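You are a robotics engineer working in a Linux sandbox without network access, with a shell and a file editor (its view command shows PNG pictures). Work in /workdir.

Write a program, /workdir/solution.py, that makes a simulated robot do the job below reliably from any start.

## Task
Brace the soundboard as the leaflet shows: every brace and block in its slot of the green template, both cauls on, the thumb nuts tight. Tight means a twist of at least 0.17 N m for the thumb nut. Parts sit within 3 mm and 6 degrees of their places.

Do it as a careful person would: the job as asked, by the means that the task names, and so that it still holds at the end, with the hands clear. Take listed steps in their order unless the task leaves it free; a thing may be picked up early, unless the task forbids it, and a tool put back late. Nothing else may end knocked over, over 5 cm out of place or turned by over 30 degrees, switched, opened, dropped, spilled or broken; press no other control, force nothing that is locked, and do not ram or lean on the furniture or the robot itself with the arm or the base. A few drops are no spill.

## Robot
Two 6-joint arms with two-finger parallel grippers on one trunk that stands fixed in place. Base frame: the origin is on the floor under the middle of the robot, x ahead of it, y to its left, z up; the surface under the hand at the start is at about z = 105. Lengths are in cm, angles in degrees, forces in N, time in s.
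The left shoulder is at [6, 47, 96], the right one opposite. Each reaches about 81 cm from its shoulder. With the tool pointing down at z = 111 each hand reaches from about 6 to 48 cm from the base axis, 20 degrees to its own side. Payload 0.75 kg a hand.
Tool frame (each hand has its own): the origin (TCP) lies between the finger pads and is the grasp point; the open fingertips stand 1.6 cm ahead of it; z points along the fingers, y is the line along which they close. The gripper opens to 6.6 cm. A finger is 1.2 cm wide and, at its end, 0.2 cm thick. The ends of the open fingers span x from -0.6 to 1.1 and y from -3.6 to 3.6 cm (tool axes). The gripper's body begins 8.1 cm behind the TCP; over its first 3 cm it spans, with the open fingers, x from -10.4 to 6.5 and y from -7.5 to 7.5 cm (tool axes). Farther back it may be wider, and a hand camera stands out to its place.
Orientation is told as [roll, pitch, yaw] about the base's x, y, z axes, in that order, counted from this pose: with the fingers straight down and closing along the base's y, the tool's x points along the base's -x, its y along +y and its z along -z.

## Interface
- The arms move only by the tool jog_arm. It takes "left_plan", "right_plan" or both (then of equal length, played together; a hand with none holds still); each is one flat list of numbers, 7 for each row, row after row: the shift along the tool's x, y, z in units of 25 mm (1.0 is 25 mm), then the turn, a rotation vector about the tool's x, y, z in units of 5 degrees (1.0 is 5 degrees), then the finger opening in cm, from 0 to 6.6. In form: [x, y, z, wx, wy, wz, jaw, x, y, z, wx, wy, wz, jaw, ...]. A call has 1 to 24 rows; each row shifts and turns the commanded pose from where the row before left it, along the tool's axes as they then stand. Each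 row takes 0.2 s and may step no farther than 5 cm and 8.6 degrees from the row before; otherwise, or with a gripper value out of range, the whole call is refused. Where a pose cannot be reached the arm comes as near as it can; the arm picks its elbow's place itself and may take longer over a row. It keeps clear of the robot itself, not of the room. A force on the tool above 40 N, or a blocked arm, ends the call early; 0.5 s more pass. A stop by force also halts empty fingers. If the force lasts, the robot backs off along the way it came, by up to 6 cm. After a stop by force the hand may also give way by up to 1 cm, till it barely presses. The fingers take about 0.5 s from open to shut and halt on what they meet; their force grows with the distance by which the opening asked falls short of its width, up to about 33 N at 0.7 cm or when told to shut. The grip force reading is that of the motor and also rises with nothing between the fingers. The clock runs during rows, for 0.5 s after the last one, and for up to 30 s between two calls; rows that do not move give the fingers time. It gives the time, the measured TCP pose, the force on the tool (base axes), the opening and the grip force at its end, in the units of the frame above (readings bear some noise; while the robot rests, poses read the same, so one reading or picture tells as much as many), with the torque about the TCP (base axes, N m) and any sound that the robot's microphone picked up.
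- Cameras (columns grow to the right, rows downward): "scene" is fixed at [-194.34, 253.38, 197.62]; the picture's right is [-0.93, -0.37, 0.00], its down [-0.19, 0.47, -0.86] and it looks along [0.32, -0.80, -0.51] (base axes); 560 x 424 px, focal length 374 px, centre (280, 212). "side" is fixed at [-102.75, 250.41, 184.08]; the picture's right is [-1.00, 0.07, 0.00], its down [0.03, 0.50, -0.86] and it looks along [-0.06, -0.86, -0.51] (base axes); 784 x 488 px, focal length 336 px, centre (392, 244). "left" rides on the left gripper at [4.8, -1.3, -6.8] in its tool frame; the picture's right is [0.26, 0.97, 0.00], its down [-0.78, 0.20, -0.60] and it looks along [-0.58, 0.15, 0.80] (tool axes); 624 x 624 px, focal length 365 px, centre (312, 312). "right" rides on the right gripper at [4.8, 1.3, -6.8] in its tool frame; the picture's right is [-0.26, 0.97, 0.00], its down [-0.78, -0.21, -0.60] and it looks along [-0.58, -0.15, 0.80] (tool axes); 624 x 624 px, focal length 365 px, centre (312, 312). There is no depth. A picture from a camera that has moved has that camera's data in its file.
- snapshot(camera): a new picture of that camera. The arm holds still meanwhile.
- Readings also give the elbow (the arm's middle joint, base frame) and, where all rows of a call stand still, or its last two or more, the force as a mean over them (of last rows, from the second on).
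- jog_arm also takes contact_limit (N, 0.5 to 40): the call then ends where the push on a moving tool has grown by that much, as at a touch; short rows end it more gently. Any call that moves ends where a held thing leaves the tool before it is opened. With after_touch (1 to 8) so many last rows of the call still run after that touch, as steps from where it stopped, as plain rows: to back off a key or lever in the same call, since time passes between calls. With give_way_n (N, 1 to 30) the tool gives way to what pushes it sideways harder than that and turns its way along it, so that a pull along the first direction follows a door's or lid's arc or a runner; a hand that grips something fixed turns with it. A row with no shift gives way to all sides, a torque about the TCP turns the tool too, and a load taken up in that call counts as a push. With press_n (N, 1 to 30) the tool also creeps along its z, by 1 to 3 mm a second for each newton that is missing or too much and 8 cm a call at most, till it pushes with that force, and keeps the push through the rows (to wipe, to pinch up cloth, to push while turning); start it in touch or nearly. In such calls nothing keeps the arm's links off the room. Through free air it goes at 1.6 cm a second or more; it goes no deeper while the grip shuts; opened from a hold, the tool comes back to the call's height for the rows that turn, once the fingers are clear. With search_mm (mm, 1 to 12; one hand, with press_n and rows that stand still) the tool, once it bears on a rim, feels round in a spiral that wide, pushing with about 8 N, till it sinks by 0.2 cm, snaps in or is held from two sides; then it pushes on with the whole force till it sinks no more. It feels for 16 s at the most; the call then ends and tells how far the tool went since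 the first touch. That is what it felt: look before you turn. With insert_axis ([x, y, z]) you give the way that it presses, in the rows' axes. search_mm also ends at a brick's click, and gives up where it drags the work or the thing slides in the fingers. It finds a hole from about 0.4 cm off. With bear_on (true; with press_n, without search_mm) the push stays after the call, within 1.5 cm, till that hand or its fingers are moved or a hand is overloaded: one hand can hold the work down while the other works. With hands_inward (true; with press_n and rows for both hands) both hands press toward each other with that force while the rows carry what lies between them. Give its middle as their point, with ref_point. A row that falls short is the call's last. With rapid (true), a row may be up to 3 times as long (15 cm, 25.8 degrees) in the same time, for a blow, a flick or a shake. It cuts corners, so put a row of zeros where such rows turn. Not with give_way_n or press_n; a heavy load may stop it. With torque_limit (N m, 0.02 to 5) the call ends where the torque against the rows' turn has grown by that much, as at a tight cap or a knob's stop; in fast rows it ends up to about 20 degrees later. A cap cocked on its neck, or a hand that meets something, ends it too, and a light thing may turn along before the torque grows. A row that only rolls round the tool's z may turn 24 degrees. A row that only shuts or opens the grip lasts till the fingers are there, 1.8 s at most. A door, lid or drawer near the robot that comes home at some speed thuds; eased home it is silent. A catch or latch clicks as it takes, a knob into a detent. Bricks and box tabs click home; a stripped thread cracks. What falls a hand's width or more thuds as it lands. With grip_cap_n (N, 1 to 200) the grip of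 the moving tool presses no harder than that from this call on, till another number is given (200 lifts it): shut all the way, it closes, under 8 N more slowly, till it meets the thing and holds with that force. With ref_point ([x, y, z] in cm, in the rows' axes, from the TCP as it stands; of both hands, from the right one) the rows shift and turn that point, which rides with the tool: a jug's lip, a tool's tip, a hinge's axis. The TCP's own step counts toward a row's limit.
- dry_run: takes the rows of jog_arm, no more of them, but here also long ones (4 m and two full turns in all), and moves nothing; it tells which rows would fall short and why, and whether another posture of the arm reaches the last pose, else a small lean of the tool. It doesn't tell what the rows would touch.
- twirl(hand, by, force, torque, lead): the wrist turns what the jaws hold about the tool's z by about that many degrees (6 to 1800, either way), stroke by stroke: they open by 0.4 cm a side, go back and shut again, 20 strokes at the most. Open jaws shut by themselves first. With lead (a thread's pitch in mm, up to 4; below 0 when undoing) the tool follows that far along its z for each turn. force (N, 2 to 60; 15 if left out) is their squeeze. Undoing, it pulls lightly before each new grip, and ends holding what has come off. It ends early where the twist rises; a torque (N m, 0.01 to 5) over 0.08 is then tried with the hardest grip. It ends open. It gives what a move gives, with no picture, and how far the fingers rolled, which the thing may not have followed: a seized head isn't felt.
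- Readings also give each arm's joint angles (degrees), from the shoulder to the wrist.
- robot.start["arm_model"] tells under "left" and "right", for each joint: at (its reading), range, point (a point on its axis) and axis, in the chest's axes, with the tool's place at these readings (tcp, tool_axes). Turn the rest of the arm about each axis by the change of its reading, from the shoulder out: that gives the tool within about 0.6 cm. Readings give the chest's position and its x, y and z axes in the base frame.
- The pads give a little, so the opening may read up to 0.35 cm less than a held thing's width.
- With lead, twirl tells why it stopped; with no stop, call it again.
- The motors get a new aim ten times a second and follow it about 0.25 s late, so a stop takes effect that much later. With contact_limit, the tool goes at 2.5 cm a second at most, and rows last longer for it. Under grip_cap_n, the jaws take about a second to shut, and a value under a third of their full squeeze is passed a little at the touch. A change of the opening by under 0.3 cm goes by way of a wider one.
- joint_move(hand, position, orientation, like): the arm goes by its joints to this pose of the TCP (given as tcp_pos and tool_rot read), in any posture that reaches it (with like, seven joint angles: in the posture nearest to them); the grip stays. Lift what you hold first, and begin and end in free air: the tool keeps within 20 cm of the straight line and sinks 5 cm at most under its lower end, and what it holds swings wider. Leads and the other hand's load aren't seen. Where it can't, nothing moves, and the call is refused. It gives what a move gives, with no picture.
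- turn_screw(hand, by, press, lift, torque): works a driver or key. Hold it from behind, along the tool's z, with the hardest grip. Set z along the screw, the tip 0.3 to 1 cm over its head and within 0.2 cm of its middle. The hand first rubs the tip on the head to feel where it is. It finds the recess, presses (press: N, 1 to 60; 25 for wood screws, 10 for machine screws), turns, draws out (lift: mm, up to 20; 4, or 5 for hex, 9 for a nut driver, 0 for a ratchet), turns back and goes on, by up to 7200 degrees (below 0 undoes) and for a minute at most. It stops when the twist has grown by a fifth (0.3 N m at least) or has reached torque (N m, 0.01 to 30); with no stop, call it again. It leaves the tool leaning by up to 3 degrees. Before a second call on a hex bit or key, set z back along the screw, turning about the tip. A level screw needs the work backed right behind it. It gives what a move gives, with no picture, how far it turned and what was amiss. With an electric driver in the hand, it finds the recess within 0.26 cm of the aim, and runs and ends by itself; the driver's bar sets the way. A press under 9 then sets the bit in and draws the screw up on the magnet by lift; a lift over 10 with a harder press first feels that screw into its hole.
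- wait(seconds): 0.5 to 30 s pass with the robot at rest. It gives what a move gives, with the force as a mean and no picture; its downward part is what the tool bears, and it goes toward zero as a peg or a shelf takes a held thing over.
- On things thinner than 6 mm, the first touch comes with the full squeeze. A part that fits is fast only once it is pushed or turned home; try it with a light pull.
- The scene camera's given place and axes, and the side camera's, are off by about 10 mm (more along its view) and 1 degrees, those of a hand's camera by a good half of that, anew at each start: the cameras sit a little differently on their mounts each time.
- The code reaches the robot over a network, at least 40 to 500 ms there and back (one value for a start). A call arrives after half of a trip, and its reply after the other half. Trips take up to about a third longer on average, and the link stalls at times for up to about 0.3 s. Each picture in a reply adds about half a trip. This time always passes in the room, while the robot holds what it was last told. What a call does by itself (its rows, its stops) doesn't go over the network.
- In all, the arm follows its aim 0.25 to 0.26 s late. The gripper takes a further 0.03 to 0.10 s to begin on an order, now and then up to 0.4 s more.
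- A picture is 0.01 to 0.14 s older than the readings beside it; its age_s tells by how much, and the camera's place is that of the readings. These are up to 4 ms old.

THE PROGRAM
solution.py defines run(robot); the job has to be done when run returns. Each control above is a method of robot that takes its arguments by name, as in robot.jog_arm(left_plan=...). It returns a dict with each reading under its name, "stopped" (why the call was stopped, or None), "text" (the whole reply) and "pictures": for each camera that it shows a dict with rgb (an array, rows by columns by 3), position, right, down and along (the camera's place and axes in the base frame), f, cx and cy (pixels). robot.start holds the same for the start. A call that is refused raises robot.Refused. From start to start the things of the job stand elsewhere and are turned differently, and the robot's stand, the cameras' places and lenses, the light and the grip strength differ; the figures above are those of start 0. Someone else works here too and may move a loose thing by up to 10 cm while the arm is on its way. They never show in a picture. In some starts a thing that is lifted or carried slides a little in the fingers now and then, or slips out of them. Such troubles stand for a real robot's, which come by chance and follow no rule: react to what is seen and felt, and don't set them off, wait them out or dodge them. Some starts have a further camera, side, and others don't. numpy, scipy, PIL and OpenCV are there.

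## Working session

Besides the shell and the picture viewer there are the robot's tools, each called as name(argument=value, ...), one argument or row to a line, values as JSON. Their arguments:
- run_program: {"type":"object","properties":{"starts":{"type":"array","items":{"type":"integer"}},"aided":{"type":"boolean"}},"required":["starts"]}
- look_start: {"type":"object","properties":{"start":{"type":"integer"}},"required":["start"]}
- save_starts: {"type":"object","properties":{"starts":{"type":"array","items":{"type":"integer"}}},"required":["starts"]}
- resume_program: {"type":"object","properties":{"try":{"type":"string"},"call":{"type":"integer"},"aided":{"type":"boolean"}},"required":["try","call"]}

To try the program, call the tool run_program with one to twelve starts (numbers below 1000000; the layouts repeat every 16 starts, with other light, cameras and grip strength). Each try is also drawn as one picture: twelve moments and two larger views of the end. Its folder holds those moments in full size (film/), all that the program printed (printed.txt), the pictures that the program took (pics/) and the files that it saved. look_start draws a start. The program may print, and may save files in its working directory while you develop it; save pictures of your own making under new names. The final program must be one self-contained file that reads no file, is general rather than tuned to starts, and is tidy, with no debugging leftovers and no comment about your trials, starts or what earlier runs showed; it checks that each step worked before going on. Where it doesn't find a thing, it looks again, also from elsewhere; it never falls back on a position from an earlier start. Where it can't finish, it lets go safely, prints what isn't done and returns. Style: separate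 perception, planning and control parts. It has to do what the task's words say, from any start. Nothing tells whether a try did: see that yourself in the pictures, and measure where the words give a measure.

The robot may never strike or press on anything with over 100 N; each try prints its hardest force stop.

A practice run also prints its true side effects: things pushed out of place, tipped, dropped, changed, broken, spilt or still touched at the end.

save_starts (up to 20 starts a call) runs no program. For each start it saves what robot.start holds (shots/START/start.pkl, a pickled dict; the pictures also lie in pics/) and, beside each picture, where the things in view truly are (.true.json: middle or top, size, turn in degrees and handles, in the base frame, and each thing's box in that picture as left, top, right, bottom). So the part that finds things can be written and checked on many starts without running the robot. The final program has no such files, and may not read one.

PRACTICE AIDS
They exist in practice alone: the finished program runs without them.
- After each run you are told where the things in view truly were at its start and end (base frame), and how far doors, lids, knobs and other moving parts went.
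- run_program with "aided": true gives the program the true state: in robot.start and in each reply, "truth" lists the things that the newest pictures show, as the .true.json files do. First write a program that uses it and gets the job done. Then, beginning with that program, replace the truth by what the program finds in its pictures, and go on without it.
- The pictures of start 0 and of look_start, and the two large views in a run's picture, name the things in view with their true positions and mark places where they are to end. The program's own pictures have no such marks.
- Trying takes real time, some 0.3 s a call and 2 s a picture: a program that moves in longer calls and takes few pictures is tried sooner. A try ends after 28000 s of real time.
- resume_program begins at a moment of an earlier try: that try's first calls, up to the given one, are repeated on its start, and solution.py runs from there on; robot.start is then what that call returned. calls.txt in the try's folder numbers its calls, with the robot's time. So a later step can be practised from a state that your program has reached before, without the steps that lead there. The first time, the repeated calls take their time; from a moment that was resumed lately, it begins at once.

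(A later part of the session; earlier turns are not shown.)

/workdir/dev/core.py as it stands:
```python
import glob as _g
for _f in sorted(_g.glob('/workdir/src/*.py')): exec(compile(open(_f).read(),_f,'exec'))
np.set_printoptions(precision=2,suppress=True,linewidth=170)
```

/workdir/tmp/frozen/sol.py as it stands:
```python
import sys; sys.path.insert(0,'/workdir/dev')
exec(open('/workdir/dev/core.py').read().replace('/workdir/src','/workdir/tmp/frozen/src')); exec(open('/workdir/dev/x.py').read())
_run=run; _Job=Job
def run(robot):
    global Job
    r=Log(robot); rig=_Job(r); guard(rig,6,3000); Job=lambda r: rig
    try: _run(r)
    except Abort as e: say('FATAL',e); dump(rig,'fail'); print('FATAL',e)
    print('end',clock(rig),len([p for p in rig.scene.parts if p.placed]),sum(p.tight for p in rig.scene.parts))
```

```bash
cd /workdir && wc -l src/*.py && cat dev/sol_mix.py && cat dev/mockall.sh
```

```text
   362 src/a_geometry.py
   387 src/b_vision.py
   423 src/c_parts.py
   283 src/d_scene.py
   448 src/e_planning.py
   158 src/f_control.py
   244 src/g_rig.py
   336 src/h_hands.py
   314 src/i_job.py
  2955 total
import sys; sys.path.insert(0,'/workdir/dev')
exec(open('/workdir/dev/core.py').read()); exec(open('/workdir/dev/x.py').read())
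_run=run; _Job=Job
def drops(rig,seed):
    rng=np.random.default_rng(seed); sc=rig.scene
    rig.attempt(rig.take_stock); dump(rig,'survey')
    t0=clock(rig)
    kinds=[SHORT_BRACE,LONG_TONE_BAR,NUT,TAIL_BLOCK,FINGER_BRACE,SHOULDER_BAR,NECK_BLOCK,SHORT_TONE_BAR,SHORT_BRACE,NUT,CAUL]
    for n,kind in enumerate(kinds):
        if clock(rig)>t0+430: break
        try:
            part=min(sc.loose(kind),key=lambda p:np.linalg.norm(p.centre-shoulder(rig.nearer_side(p.centre))))
            rel=sc.relief(part)
            rests=places_on_template(sc,rel,kind) if (n+seed)%2 else places_on_bench(sc,rel,kind)
            rests=rests[(np.sign(rests[:,1,3])==np.sign(part.centre[1]))&(np.linalg.norm(rests[:,:2,3]-part.centre[:2],axis=1)>8)]
            rests=rests[rng.permutation(len(rests))[:25]]
            side,place=rig.take(part,inverse(sc.board)@rests,[])
            if side is None: continue
            h=rng.uniform(4,10)
            rig.bring(side,sc.board@place,h); arm=rig.arms[side]
            at=part.centre*(1,1,0)+UP*81.5
            arm.set_jaw(4.0 if kind.family!='block' else 6.6); rig.loads[side]=None; sc.parts.remove(part)
            say('DROP',kind.name,'h %.1f'%h,'lean %.0f'%(180-tilt_of(arm.tool)),f6(at),'call',ncalls(rig),arm.robot.last['text'][-200:].replace('\n',' '))
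            ring=at+cylinder(kind.size[0]/2+5,0,1,facets=8).corners[::2]
            for d,sl,sides in ((34,10,()),(20+.5*kind.size[0],35,[np.array([0,1.,0]),np.array([0,-1.,0])]),(20+.5*kind.size[0],35,[np.array([-1.,0,0])])):
                rig.look_at(side,ring,None,d,sl,sides)
            dump(rig,'d%d'%n)
        except (Setback,ValueError) as e:
            say('SETBACK',repr(e))
            for s in SIDES: rig.back_off(s); rig.loads[s]=None
def run(robot):
    global Job
    r=Log(robot); rig=_Job(r); guard(rig,7,3800); Job=lambda r: rig
    start=int((os.getcwd().split('start')+['0'])[1]) if 'DROP' not in os.environ else 1000
    try: drops(rig,start) if start>=1000 else _run(r)
    except Abort as e: say('FATAL',e); dump(rig,'fail'); print('FATAL',e)
    print('end',clock(rig),len([p for p in rig.scene.parts if p.placed]),sum(p.tight for p in rig.scene.parts))
#!/bin/bash
# background mock of many layouts with a frozen copy of the sources
cd /workdir; rm -rf tmp/frozen; mkdir -p tmp/frozen; cp -r src tmp/frozen/src
sed "s#exec(open('/workdir/dev/core.py').read())#exec(open('/workdir/dev/core.py').read().replace('/workdir/src','/workdir/tmp/frozen/src'))#" dev/sol_full.py > tmp/frozen/sol.py
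: > tmp/mockall.txt
for a in "$@"; do SOL=/workdir/tmp/frozen/sol.py OMP_NUM_THREADS=1 nice -n 19 timeout 1500 python dev/mock.py $a 2>&1 | tail -2 | cut -c1-260 >> tmp/mockall.txt; done
```

```bash
cd /workdir && cat src/i_job.py
```

```text
# ======================================================================================
# The job
# ======================================================================================

SLOT_PLACES, CAUL_PLACES, NUT_PLACES = ([n for n, (kind, _) in enumerate(PLACES) if kind.family in families]
                                        for families in (("brace", "block"), ("caul",), ("nut",)))


class Job(Hands):
    """Works through the leaflet, looking again and retrying where a step fails."""

    def attempt(self, step, *arguments, tries=4):
        """Repeats a step till it reports success, tidying up after each setback. Tells whether it succeeded."""
        trouble = None
        for _ in range(tries):
            try:
                if trouble:
                    self.recover(trouble)
                trouble = None
                if step(*arguments):
                    return True
            except (Setback, ValueError, cv2.error) as setback:
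                say('SETBACK', repr(setback), clock(self), '' if isinstance(setback, Setback) else __import__('traceback').format_exc())
                trouble = setback
        if trouble:
            self.recover(trouble)
        return False

    def back_off(self, side):
        """Lifts a hand clear of what is under it. Gives the part that has slipped out of it, if one has."""
        arm, load = self.arms[side], self.loads[side]
        slipped = load and arm.gap < load.grasp.width - 0.45 and load.part
        if load:
            load.part.pose = arm.tool @ load.hold
        if slipped:
            self.loads[side] = None
        if side == self.steadying:
            self.steadying = None
        if arm.tool[2, 3] < 92:
            if not self.loads[side]:
                arm.relax()
                arm.set_jaw(min(6.6, max(arm.jaw, arm.gap + 1.0)))
            arm.follow(straight(arm.tool, within_reach(self.calibration, side, shifted(arm.tool, 4 * UP)), 1.0))
        arm.anchor()
        return slipped

    def recover(self, trouble):
        """Gets the hands free and the knowledge of the scene right again."""
        lost = [part for part in map(self.back_off, sorted(SIDES, key=lambda side: side == self.steadying)) if part]
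        lost += [trouble.part] if isinstance(trouble, Lost) else []
        self.scene.parts = [p for p in self.scene.parts if p not in lost]
        for side in SIDES:
            if self.loads[side]:
                self.set_aside(side)
        for part in lost:
            self.search(part.centre * (1, 1, 0) + TABLE_Z * UP)
        if not lost and self.scene.home is not None:
            self.scene.loosen_board(0.3, 1.0)
            self.sight_board_anew(min(SIDES, key=self.at_rest))

    def choose(self, number, shunned):
        """The loose part that is easiest to bring to a place."""
        kind, goals = PLACES[number][0], self.scene.board @ ways_to_lie(number)
        if not self.scene.loose(kind):
            self.search(carry(self.scene.home, (0, 35 if kind.family == "brace" else -35, TABLE_Z)))
        parts = self.scene.loose(kind)
        if not parts:
            raise Setback(f"no {kind.name} is to be seen")
        return min(parts, key=lambda p: plan_carries(self.scene, p, goals, shunned)[1]) if len(parts) > 1 else parts[0]

    def find_notch(self, side, part):
        """Turns a cross brace's frame towards its notch."""
        for _ in range(3):
            if abs(part.notch_votes) < 0.8:
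                self.inspect(side, part, None, [part.pose[:3, 1], -part.pose[:3, 1]] * (part.kind is UPPER_CROSS))
        say('  votes %.2f' % part.notch_votes)
        if part.notch_votes < 0:
            part.pose, part.notch_votes = part.pose @ HALF_TURN, -part.notch_votes

    def take(self, part, places, shunned, busy=None):
        """Picks a part up to bring it to one of the places (board's frame). Gives the arm and the place.

        Where it takes several carries, the first is made, and there is nothing to give.
        """
        def plan():
            carries, _ = plan_carries(self.scene, part, self.scene.board @ places, shunned, busy)
            if carries is None or part.kind is not kind:
                raise Setback(f"the {kind.name} can't be brought to its place")
            return carries

        kind = part.kind
        first = plan()[0]
        self.inspect(first.side, part, part.pose @ first.grasp.tool)
        if kind.notch:
            self.find_notch(first.side, part)
        first, *later = plan()
        say(' carry', part.kind.name, f6(part.centre), '>'.join(c.side[0] + gdesc(c.grasp) for c in [first] + later), 't', clock(self))
        place = inverse(self.scene.board) @ first.goal
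        self.use(first.side)
        shunned.append((first.side, first.grasp))
        self.grip(first.side, part, first.grasp, first.goal if later else part.pose)
        self.lift(first.side)
        if not later:
            return first.side, place
        self.put_down(first.side, first.goal)
        shunned.clear()
        return None, None

    def shunt(self, part, goal, shunned):
        """Makes one carry towards getting a part out of the board's way to a point."""
        rests = places_on_bench(self.scene, self.scene.relief(part), part.kind)
        rests = rests[~self.scene.in_the_way(goal, carry_all(rests, 1.05 * PART_SKIN[part.kind]))]
        side, place = self.take(part, inverse(self.scene.board) @ rests, shunned)
        if side:
            self.put_down(side, self.scene.board @ place)

    def move_board(self, goal):
        """Clears the way and slides the board to a point of the bench, in stages."""
        shunned = []
        for _ in range(24):
            lack, obstacles = goal - self.scene.board[:3, 3], self.scene.obstacles(goal)
            if np.linalg.norm(lack) < 1.3:
                return True
            if obstacles:
                self.shunt(obstacles[0], goal, shunned)
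            else:
                self.slide_board(lack)
        return False

    def advance(self, number, shunned):
        """Makes one carry towards filling a place. Tells whether the place is now filled."""
        part = self.choose(number, shunned)
        if part.kind is UPPER_CROSS:
            return self.advance_across(part, number, shunned)
        side, place = self.take(part, ways_to_lie(number), shunned)
        if side is None:
            return False
        self.seat(side, place)
        return self.leave(side, number, place)

    def advance_across(self, part, number, shunned):
        """The same for the upper cross brace. It would roll the lower one over, so the other hand holds that meanwhile."""
        lower = self.scene.occupant(number - 1)
        helper = min(SIDES, key=lambda side: shoulder(side) @ lower.pose[:3, 0])
        side, place = self.take(part, ways_to_lie(number), shunned, helper)
        if side is None:
            return False
        load = self.loads[side]
        self.steady(helper, lower, self.scene.board @ place @ inverse(load.hold))
        self.seat(side, place)
        for _ in range(3):
            if self.leave(side, number, place):
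                self.back_off(helper)
                return True
            self.grip(side, part, load.grasp, load.refuge)
            self.mesh(side, self.scene.board @ place)
        raise Setback(f"the {part.kind.name} didn't go into its place")

    def leave(self, side, number, place):
        """Lets go of the held part in its place. Tells whether it is seen to be at home there."""
        part = self.loads[side].part
        self.release(side)
        part.slot, part.turned = number, 0.0
        part.pose = self.scene.board @ (nut_place(number, 0) if part.kind is NUT else place)
        return self.confirm(side, part)

    def confirm(self, side, part):
        """Looks, from both sides if need be, whether a part is at home in its place. If not, it counts as loose again."""
        views, sides = [], [part.pose[:3, 1], -part.pose[:3, 1]]
        for limit in (0.16, 0.22):
            views.append(self.look_at(side, part.solid.corners, None, max(16, 0.9 * part.kind.size[0]), 38, sides))
            misfit = self.scene.misfit_in_place(views, part)
            say('  confirm %.2f' % misfit, 'TRUE', true_offset(self, part))
            if misfit < limit + 0.1 * (part.slot not in SLOT_PLACES):
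                return True
            sides = [min(sides, key=lambda s: s @ (views[0].camera[:3, 3] - part.centre))]
        part.slot, part.pose = None, shifted(part.pose, 0.15 * UP)
        return False

    def fill(self, number):
        """Brings a place within reach and puts the right part into it, unless it is there."""
        shunned = []
        for _ in range(2):
            self.attempt(self.berth_for, number, tries=3)
            if self.scene.occupant(number) or self.attempt(self.advance, number, shunned, tries=6):
                return True
        return False

    def draw_board(self):
        """Draws the board nearer, as far as it rests safely on the bench, so that the arms reach all its places."""
        pull = np.clip(-self.scene.bench_limits()[0][0] - FOOT_X - 1.7, 0, 5.6)
        return self.move_board(carry(self.scene.home, (-pull, 0, 0)))

    def return_board(self):
        """Slides the board back to just short of where it was, clear of the leaflet."""
        return self.move_board(carry(self.scene.home, (-2.4, 0, 0)))

    def berth_for(self, number):
        """Slides the board sideways, if a place is too far from both arms.

        Only a caul takes the board far and keeps it straight. Before the cauls' turn, one is borrowed as a handle.
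        """
        scene = self.scene
        self.return_handle(number)
        berth = plan_berth(scene, number)
        say(' berth', number, berth)
        if berth is None:
            return True
        if not scene.cauls() and np.linalg.norm(berth - scene.board[:3, 3]) > 4:
            seat = max(CAUL_PLACES, key=lambda n: ease_at(scene, n))
            if not self.attempt(self.advance, seat, [], tries=6):
                return False
        self.attempt(self.move_board, berth)
        self.return_handle(number)
        return can_fill(scene, number)

    def return_handle(self, number):
        """Takes the cauls off the board where a slot is yet to be filled."""
        for caul in self.scene.cauls() * (number in SLOT_PLACES):
            self.shunt(caul, self.scene.board[:3, 3], [])

    def fasten(self, number):
        """Puts a nut on a stud, unless one is there, and tightens it."""
        return self.fill(number) and self.attempt(lambda: self.screw_down(self.scene.occupant(number)))

    def fasten_all(self):
        """Tightens the nuts, the near ones first. Tightening one end of a caul may slacken the other, which is tried again."""
        queue = sorted(NUT_PLACES, key=lambda n: PLACES[n][1][0, 3])
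        for _ in range(10):
            number = queue.pop(0)
            before = self.scene.occupant(number).turned if self.scene.occupant(number) else 0
            if self.fasten(number) and self.scene.occupant(number).turned > before + 60:
                mate = next(n for n in NUT_PLACES if n != number and PLACES[n][1][1, 3] == PLACES[number][1][1, 3])
                queue += [mate] * (mate not in queue)
            dump(self, 'n%d' % _)
            if not queue:
                break

    def review(self, numbers):
        """Looks once more at parts that are in their places; those that have come out count as loose again."""
        parts = [p for p in map(self.scene.occupant, numbers) if p and p.kind is not LOWER_CROSS]
        for side in SIDES:
            own = [p for p in parts if self.nearer_side(p.centre) == side]
            view = own and self.look_at(side, np.vstack([p.solid.corners for p in own]), None, 26, 30)
            for part in own:
                if self.scene.misfit_in_place([view], part) > 0.22:
                    self.confirm(side, part)
        return True

    def fill_all(self, numbers):
        """Fills places in their order, then checks them all. Tells whether all are filled."""
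        for _ in range(3):
            for number in numbers:
                if not self.scene.occupant(number):
                    if not self.fill(number):
                        return False
                    dump(self, 'p%d' % number)
            self.attempt(self.review, numbers)
            if all(map(self.scene.occupant, numbers)):
                return True
        return False

    def take_stock(self):
        views = self.find_board() if min(self.scene.counts[side, "board"] for side in SIDES) < 2 else []
        self.survey()
        for view in views:
            self.scene.locate(view)
            self.scene.learn_parts(view)
        self.complete_survey()
        return True

    def brace(self):
        """Does the job, step by step."""
        if self.attempt(self.take_stock):
            dump(self, 'survey')
            self.attempt(self.draw_board)
            dump(self, 'drawn')
            self.assemble()

    def assemble(self):
        if self.fill_all(SLOT_PLACES) and self.fill_all(CAUL_PLACES):
            self.fasten_all()
        self.attempt(self.return_board)

    def clear_hands(self):
        """Sets down what the hands still hold and draws them back."""
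        for side in SIDES:
            if self.loads[side]:
                self.set_aside(side)
            self.rest(side)
        return True

    def undone(self):
        """What is left to do, in words."""
        left = [f"a {kind.name} isn't in its place" for n, (kind, _) in enumerate(PLACES) if not self.scene.occupant(n)]
        left += ["a thumb nut isn't tight" for p in self.scene.parts if p.placed and p.kind is NUT and not p.tight]
        if self.scene.home is not None and np.linalg.norm(difference(self.scene.home, self.scene.board)[:3]) > 4.5:
            left.append("the board isn't back in its place")
        return left


def run(robot):
    job = Job(robot)
    try:
        job.brace()
    except Setback as setback:
        print("Stopped:", setback)
    try:
        job.attempt(job.clear_hands)
    except Setback as setback:
        print("The hands couldn't be drawn back:", setback)
    print("Not done: " + "; ".join(job.undone()) if job.undone() else "The soundboard is braced.")
```

```bash
cd /workdir && cat src/h_hands.py
```

```text
IN_PADS = (0, 2, 4)
LEDGES = {UPPER_CROSS: LOWER_CROSS.size[2], CAUL: STUD_TOP_Z - COLLAR_Z, NUT: STUD_TOP_Z - COLLAR_Z - CAUL.size[2]}
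SWAYS = {"brace": ((0.25, 0.3, 0), (0.35, 0.3, 0.8), (0.25, 0.2, 0.5), (0.5, 0.45, 1.2)),
         "block": ((0.25, 0.25, 0), (0.35, 0.35, 1.5), (0.2, 0.2, 1), (0.5, 0.5, 2.5)),
         "caul": ((0.25, 0.25, 0), (0.35, 0.3, 0.6), (0.2, 0.2, 0.4), (0.55, 0.4, 1)),
         "nut": ((0.15, 0.15, 0), (0.22, 0.22, 0), (0.12, 0.12, 0), (0.3, 0.3, 0))}
PRESSES = ((3.5, 1.0, 0.5), (1.8, 1.8, 1.0), (6, 1.8, 1.0), (8, 2.2, 1.5))
MESHES = ((0.3, 0.3, 0.4), (0.4, 0.4, 1.0), (0.2, 0.2, 1.6), (0.55, 0.55, 0.8), (0.4, 0.4, 1.0))
LONGEST_LEAD = 5.8           # how far a command may lead the hand before the arm counts as blocked
SNUG, TIGHT = 0.22, 0.42     # twists as read, in N m: more than a free nut gives, and ample


class Hands(Rig):
    """Takes parts up, sets them down and fits them into their places."""

    def shut_on(self, side, part, grasp):
        """Lowers the open fingers round a part and shuts them. Gives the pose at which the tool was aimed."""
        arm = self.arms[side]
        rise = UP * (part.kind.size[2] - carry(grasp.tool, (PAD_X, 0, TIP_Z))[2] + 1.8)
        self.travel(side, shifted(part.pose @ grasp.tool, rise), grasp.opening)
        view = self.look(side)
        if not part.placed and not self.scene.track(view, part) and part.on_bench:
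            raise Lost(part)
        tool = part.pose @ grasp.tool
        arm.settle(shifted(tool, rise * 0.7), 0.25, 1)
        for tries in (2, 1, 1, 3):
            arm.follow([shifted(tool, rise * 0.7)] * (tries != 2) + list(straight(shifted(tool, rise * 0.7), tool, 0.8)))
            arm.settle(tool, 0.15 if tries == 2 else 0.25, tries)
            say('  pick miss', f6(difference(tool, arm.tool)[:3]))
            if np.linalg.norm(difference(tool, arm.tool)[:3]) < 0.38:
                break
            arm.learn_lag(0.3)
        else:
            raise Setback(f"the fingers don't get down round the {part.kind.name}")
        arm.set_jaw(0.0)
        say('  gap', arm.gap, 'after', f6(difference(tool, arm.tool)[:3]))
        if not -0.4 < arm.gap - grasp.width < 0.15:
            raise Setback(f"the fingers missed the {part.kind.name}") if part.placed else Lost(part)
        return tool

    def steady(self, side, part, helped):
        """Holds a seated brace down and upright, clear of where the other hand is going to work."""
        self.use(side)
        joints = self.calibration.joints_for(other(side), helped)[0]
        grasp = plan_steadying(self.scene, side, part, arm_solids(self.calibration, other(side), joints))
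        if grasp is None:
            raise Setback(f"no room to hold the {part.kind.name}")
        say(' steady', side, gdesc(grasp), 't', clock(self))
        self.shut_on(side, part, grasp)
        self.arms[side].relax(3.0)
        self.steadying = side
        say('  steadied', self.arms[side].force, full(self, 'lower cross'))

    def grip(self, side, part, grasp, refuge):
        """Takes hold of a part."""
        arm, tool = self.arms[side], self.shut_on(side, part, grasp)
        tip = carry(inverse(part.pose) @ arm.tool, (PAD_X, 0, TIP_Z)) - carry(grasp.tool, (PAD_X, 0, TIP_Z))
        pitch = difference(tool, arm.tool)[4]
        along = grasp.held[:3, :3] @ np.diag([1, 0, 1]) @ grasp.held[:3, :3].T
        held = shifted(grasp.held, along @ tip) @ pose((PAD_X, 0, TIP_Z)) @ pose(rotation=rot(1, pitch)) @ pose((-PAD_X, 0, -TIP_Z))
        self.loads[side] = Load(part, grasp, inverse(held), refuge)
        part.slot = None

    def lift(self, side):
        arm = self.arms[side]
        if not arm.follow(straight(arm.tool, shifted(arm.tool, UP * 1.5), 0.75)):
            raise Setback(arm.stopped)

    def check_hold(self, side):
        """Measures how the part sits in the fingers. Tells whether it is seen about where it should be."""
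        load, view = self.loads[side], self.look(side)
        kind, guess = load.part.kind, view.tool @ load.hold
        crosswise = abs(load.hold[1, 0]) > 0.7 and kind is not NUT
        in_pads = (1, 2, 3) if crosswise else (0, 1, 2) if kind is NUT else IN_PADS
        spread = np.array([0.04, 0.04, 0.08, 0.4, 0.4, 0.3])
        spread[in_pads[0]], spread[2] = 0.12, 0.02 if load.felt else 0.1
        fit = fit_part(kind, guess, [view], (), range(6), spread)
        found = search_part(kind, guess, view, in_pads, (0.8, 0.5, 0.5 if kind is NUT else 6))
        slid = fit_part(kind, found, [view], (), range(6), spread * 2)
        say('  hold', *[f and '[%s | %.2f]' % (f6(difference(guess, f.pose)), f.agreement) for f in (fit, slid)])
        if slid and slid.agreement > (fit.agreement if fit else 0) + 0.15:
            fit = slid
        if fit and fit.agreement > 0.4:
            load.hold = nudged(load.hold, believed_step(kind, guess, fit, view))
        return bool(fit) and fit.agreement > 0.25

    def bring(self, side, goal, height):
        """Carries the held part to that height over its goal."""
        self.travel(side, shifted(goal, UP * height) @ inverse(self.loads[side].hold))

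    def work(self, side, goal, way):
        """Takes the held part along a way of poses and pushes in its goal's frame. Gives the height at which it ends."""
        arm, hold, (poses, pushes) = self.arms[side], self.loads[side].hold, way
        if not arm.follow(goal @ poses @ inverse(hold), in_touch=True, pushes=pushes @ goal[:3, :3].T):
            raise Setback(arm.stopped)
        say('   work%d' % len(poses), f6(difference(goal, arm.tool @ hold)), arm.force, live(self, self.loads[side].part))
        return self.offset(side, goal)[2]

    def offset(self, side, goal):
        """Where the held part is, in its goal's frame."""
        return (inverse(goal) @ self.arms[side].tool @ self.loads[side].hold)[:3, 3]

    def release(self, side):
        """Lets go of the held part where it is, and lifts the fingers off it."""
        arm, load = self.arms[side], self.loads[side]
        tool = arm.tool
        load.part.pose = tool @ load.hold
        arm.relax(3.0)
        say('   relaxed', f6(arm.tool[:3, 3] - tool[:3, 3]))
        if arm.tool[2, 3] > tool[2, 3] + 0.12:
            arm.follow([tool] * 2, pushes=[-2.0 * UP] * 2)
        arm.set_jaw(load.grasp.opening)
        say('   opened', f6(arm.tool[:3, 3] - tool[:3, 3]))
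        self.loads[side] = None
        rise = load.part.kind.size[2] - carry(inverse(load.hold), (PAD_X, 0, TIP_Z))[2] + 1.0
        arm.follow(straight(tool, shifted(tool, UP * rise), 0.8))

    def put_down(self, side, goal):
        """Sets the held part down on a flat surface."""
        part = self.loads[side].part
        self.bring(side, goal, 1.2)
        self.check_hold(side)
        self.work(side, goal, touch_way(0.9))
        self.release(side)
        part.pose, part.distance = laid_flat(part.pose, goal[2, 3]), np.inf

    def set_aside(self, side):
        """Sets the held part down at the handiest free place."""
        load, relief = self.loads[side], self.scene.relief(self.loads[side].part)
        rests = np.concatenate([places(self.scene, relief, load.part.kind) for places in (places_on_bench, places_on_template)])
        rests = np.concatenate([rests, rests @ HALF_TURN])
        tools = rests @ inverse(load.hold)
        costs = posture_costs(self.calibration, side, tools) + np.linalg.norm(difference(self.arms[side].tool, tools), axis=1) / 30
        for n in np.argsort(costs)[:100]:
            if np.isfinite(costs[n]) and hand_is_clear(relief, tools[n], (load.grasp.width + 0.4, load.grasp.opening)):
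                return self.put_down(side, rests[n])
        return self.put_down(side, load.refuge)

    def hover(self, side, goal, height):
        """Brings the held part to that height over its goal, from above."""
        arm, held = self.arms[side], inverse(self.loads[side].hold)
        for _ in range(3):
            arm.follow([shifted(goal, UP * (height + h)) @ held for h in (0.5, 0.6, 0.4, 0.2, 0)])
            arm.learn_lag(0.3)
            say('   hover', f6(self.offset(side, goal) - height * UP))
            if np.linalg.norm(self.offset(side, goal) - height * UP) < 0.42:
                break

    def touch_down(self, side, spot):
        """Touches the held part down at a pose where it finds a firm rest, to learn how far it stands out of the fingers."""
        load = self.loads[side]
        self.arms[side].follow([shifted(spot, 0.9 * UP) @ inverse(load.hold)])
        error = self.work(side, spot, touch_way(0.6))
        if abs(error) < 0.6:
            load.hold, load.felt = shifted(load.hold, -error * load.hold[:3, 2]), True

    def press_home(self, side, goal, height, home):
        """Works a part that has found its way in down to that height. Tells whether it got there."""
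        for press in PRESSES:
            while True:
                before, height = height, self.work(side, goal, circling_way(max(height - 0.6, home - 0.1), *press))
                if height < home:
                    return True
                if height > before - 0.15:
                    break
        return False

    def mesh(self, side, goal):
        """Works the upper cross brace on through the lower one's notch and into its slot, without lifting it again."""
        offset, stalls = self.offset(side, goal), 0
        lowest = offset[2]
        while offset[2] > 0.05 and stalls < (2 if lowest < 0.15 else 8):
            aim = goal @ pose(np.clip(-offset, -0.4, 0.4) * (1, 1, 0) * bool(stalls))
            say('   mesh', stalls, f6(offset), full(self, 'lower cross'))
            if offset[2] < 0.6 and stalls % 2:
                height = self.work(side, goal, circling_way(0, 2.0, 2.2 + 0.2 * stalls, 1.0))
            else:
                height = self.work(side, aim, sway_way(offset[2], 0.15, *MESHES[stalls % len(MESHES)], 0.1))
            stalls, lowest = (0, height) if height < lowest - 0.15 else (stalls + 1, lowest)
            offset = self.offset(side, goal)

    def seat(self, side, place):
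        """Fits the held part into a place, given in the board's frame, till it is felt to go in."""
        kind = self.loads[side].part.kind
        ledge, slotted = LEDGES.get(kind, SLOT_DEPTH), kind.family in ("brace", "block")
        home = 0.05 if slotted else 0.2 + NUT_RUN * (kind is NUT)
        for count, sway in enumerate(SWAYS[kind.family]):
            if count:
                self.scene.loosen_board(0.2, 0.5)
                self.bring(side, self.scene.board @ place, ledge + 8)
                self.look(side)
            self.bring(side, self.scene.board @ place, ledge + 1.2)
            if not self.check_hold(side):
                raise Setback(f"the {kind.name} has shifted in the fingers")
            goal = self.scene.board @ place
            self.scene.loosen_board(0.05, 0.12)
            if slotted:
                self.touch_down(side, goal @ pose((0.6 * bool(kind.notch), 0.6, ledge)))
            for sink in (0.6, 0.1, 0.6):
                self.hover(side, goal, ledge + 0.45)
                say('   sway', sway, sink)
                height = self.work(side, goal, sway_way(ledge, 0.3, *sway, sink))
                if height > ledge - (0.12 if ledge == SLOT_DEPTH else 0.3):
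                    continue
                if kind is UPPER_CROSS:
                    return self.mesh(side, goal)
                if height < home - 0.05 or self.press_home(side, goal, height, home):
                    return
                break
        raise Setback(f"the {kind.name} didn't go into its place")

    def drag(self, arm, shift, width):
        """Moves the gripped board by so much, leading the hand by what it has failed to follow. Gives how far it got.

        The arm is stiff along its reach but weak across it. Where it is too weak, it rocks the board in and out.
        """
        start, way, moved, lead, rock = arm.tool, unit(shift), np.zeros(3), np.zeros(2), 0.0
        outward = unit((start[:3, 3] - shoulder(arm.side)) * (1, 1, 0))
        across = np.cross(UP, outward)
        for beat in range(12 + int(2.5 * np.linalg.norm(shift))):
            lack = shift - moved
            say('   drag', f6(lack[:2]), f6(lead), rock, arm.gap, arm.force, board_truth(self) or full(self, 'caul'))
            if lack @ way < 0.6 or abs(arm.gap - width) > 0.4:
                break
            stride = lack - way * (max(0.0, lack @ way - 1.5) + 0.3)
            push = (5 * lead[0] + rock * (-1) ** beat) * outward + 3 * UP
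            tools = shifted(start, moved + lead[1] * across + np.linspace(0, stride, 4)[1:])
            went = arm.follow(tools, in_touch=True, pushes=[push] * len(tools))
            before, moved = moved, (arm.tool[:3, 3] - start[:3, 3]) * (1, 1, 0)
            if not went:
                break
            lead = np.clip(lead + np.array([outward, across]) @ (before + stride - moved), (-3.5, -LONGEST_LEAD), (3.5, LONGEST_LEAD))
            if abs(lead[1]) == LONGEST_LEAD and (moved - before) @ way < 0.4:
                rock = min(rock + 2.5, 12.5)
        return moved

    def slide_board(self, way):
        """Slides the board over the bench, by so much or a part of it."""
        plan = plan_slide(self.scene, way)
        if plan is None:
            raise Setback("no handle of the board is in reach")
        side, handle, grasp, shift = plan
        paint(self.scene.bare, carry(self.scene.board, BOARD_SOLID.corners), 1)
        arm = self.use(side)
        say(' slide', f6(shift), side, f6(handle[:3, 3]), gdesc(grasp), 'yaw %.1f' % yaw_of(self.scene.board), 't', clock(self))
        self.travel(side, shifted(self.scene.board @ handle @ grasp.tool, 5 * UP), grasp.opening)
        self.look(side)
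        tool = self.scene.board @ handle @ grasp.tool
        arm.follow(straight(arm.tool, tool, 1.0))
        arm.settle(tool, 0.2, 2)
        arm.set_jaw(0.0)
        moved = self.drag(arm, shift, grasp.width)
        arm.relax()
        arm.set_jaw(grasp.opening)
        self.scene.loosen_board(0.6, 3.0, shifted(self.scene.board, moved))
        arm.follow(straight(arm.tool, shifted(arm.tool, 5 * UP), 1.0))
        self.sight_board_anew(side)

    def centre_on(self, side, nut):
        """Measures where a nut is, from between the open fingers, in case the board has crept."""
        if not self.scene.track_nut(self.look(side), nut):
            raise Setback("the thumb nut isn't on its stud")

    def grip_nut(self, arm, tools):
        """Opens the hand, swings it back along a stroke and shuts it on the nut."""
        at = np.linalg.norm(difference(arm.tool, tools)[:, 3:], axis=1).argmin()
        if not arm.follow([*tools[at:2:-4], tools[1], tools[0], tools[0]], NUT_OPENING, jaw_first=True, rapid=True):
            raise Setback(arm.stopped)
        arm.anchor()
        if np.linalg.norm(difference(arm.tool, tools[0])[:3]) > 0.3:
            arm.follow([tools[0]])
            arm.settle(tools[0], 0.3, 2)
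        say('   grip', f6(carry(arm.tool, (PAD_X, 0, 1.1)) - carry(tools[0], (PAD_X, 0, 1.1))))
        arm.set_jaw(0.0)
        if abs(arm.gap - NUT_GAP) > 0.25:
            raise Setback("the fingers missed the thumb nut")

    def spin_nut(self, arm, nut, sweep):
        """Turns the gripped nut by up to so much. Tells whether it ran freely."""
        quick = tilt_of(arm.tool) > 168 and nut.turned + sweep < NUT_TURN - 150
        angles = np.linspace(0, sweep, int(sweep / (20 if quick else 8)) + 2)[1:]
        arm.follow(turned_about(arm.tool, nut.centre, angles), torque_limit=0.15 if quick else 0.1, rapid=bool(quick))
        return not arm.stopped and arm.torque[2] < SNUG

    def prove_tight(self, arm, nut, sweep):
        """Turns the gripped nut on in small steps. Tells whether the twist rose to that of a tight nut, and held."""
        twists = []
        for tool in turned_about(arm.tool, nut.centre, np.arange(4, min(sweep, 48) + 1, 4)):
            if not arm.follow([tool], in_touch=bool(twists)):
                raise Setback(arm.stopped)
            twists.append(arm.torque[2])
            if twists[-1] > TIGHT or (len(twists) > 2 and twists[-3] > SNUG and np.mean(twists[-3:]) > SNUG):
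                say('   proof', f6(twists), 'ok')
                return True
        say('   proof', f6(twists))
        return False

    def screw_down(self, nut):
        """Turns a nut that sits on its stud, stroke by stroke, till it is tight. Tells whether it is."""
        side, stroke = best_stroke(self.scene, nut.slot)
        if len(stroke) < 5:
            raise Setback("no room to turn the thumb nut")
        arm, seat = self.use(side), (self.scene.board @ PLACES[nut.slot][1])[:3, 3]
        stroke, middle, sweep = shifted(stroke, -seat), len(stroke) // 2, 5 * len(stroke) - 5
        nut.pose = self.scene.board @ nut_place(nut.slot, nut.turned)
        say(' screw', nut.slot, side, sweep, 'lean %.0f' % (180 - tilt_of(stroke[0])), 't', clock(self))
        self.travel(side, shifted(stroke[middle], nut.pose[:3, 3] + 2.5 * UP), NUT_OPENING)
        self.centre_on(side, nut)
        arm.follow([shifted(stroke[middle], nut.pose[:3, 3] + h * UP) for h in (1.6, 0.8, 0)])
        free, nut.tight = nut.turned < NUT_TURN, False
        for count in range(1, int(1.6 * NUT_TURN / sweep) + 6):
            self.grip_nut(arm, shifted(stroke, nut.pose[:3, 3]))
            gripped, before = arm.tool, nut_place(nut.slot, nut.turned)
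            if free:
                free = self.spin_nut(arm, nut, sweep)
            else:
                nut.tight = self.prove_tight(arm, nut, sweep)
                free = arm.torque[2] < 0.7 * SNUG
            nut.turned += (20 - yaw_of(arm.tool @ inverse(gripped))) % 360 - 20
            nut.pose = nut.pose @ inverse(before) @ nut_place(nut.slot, nut.turned)
            say('  stroke %.0f' % nut.turned, free, arm.torque[2], arm.gap, live(self, nut), board_truth(self))
            if nut.tight or not free or count % 5 == 0:
                arm.relax()
                arm.set_jaw(NUT_OPENING)
                arm.anchor()
                if nut.tight:
                    break
                self.scene.loosen_board(0.1, 0.3)
                self.centre_on(side, nut)
        arm.follow(straight(arm.tool, shifted(arm.tool, 3 * UP), 1.0), NUT_OPENING, jaw_first=True)
        nut.pose = self.scene.board @ nut_place(nut.slot, NUT_TURN if nut.tight else nut.turned)
        self.scene.loosen_board(0.3, 1.0)
        self.sight_board_anew(side)
        return nut.tight
```

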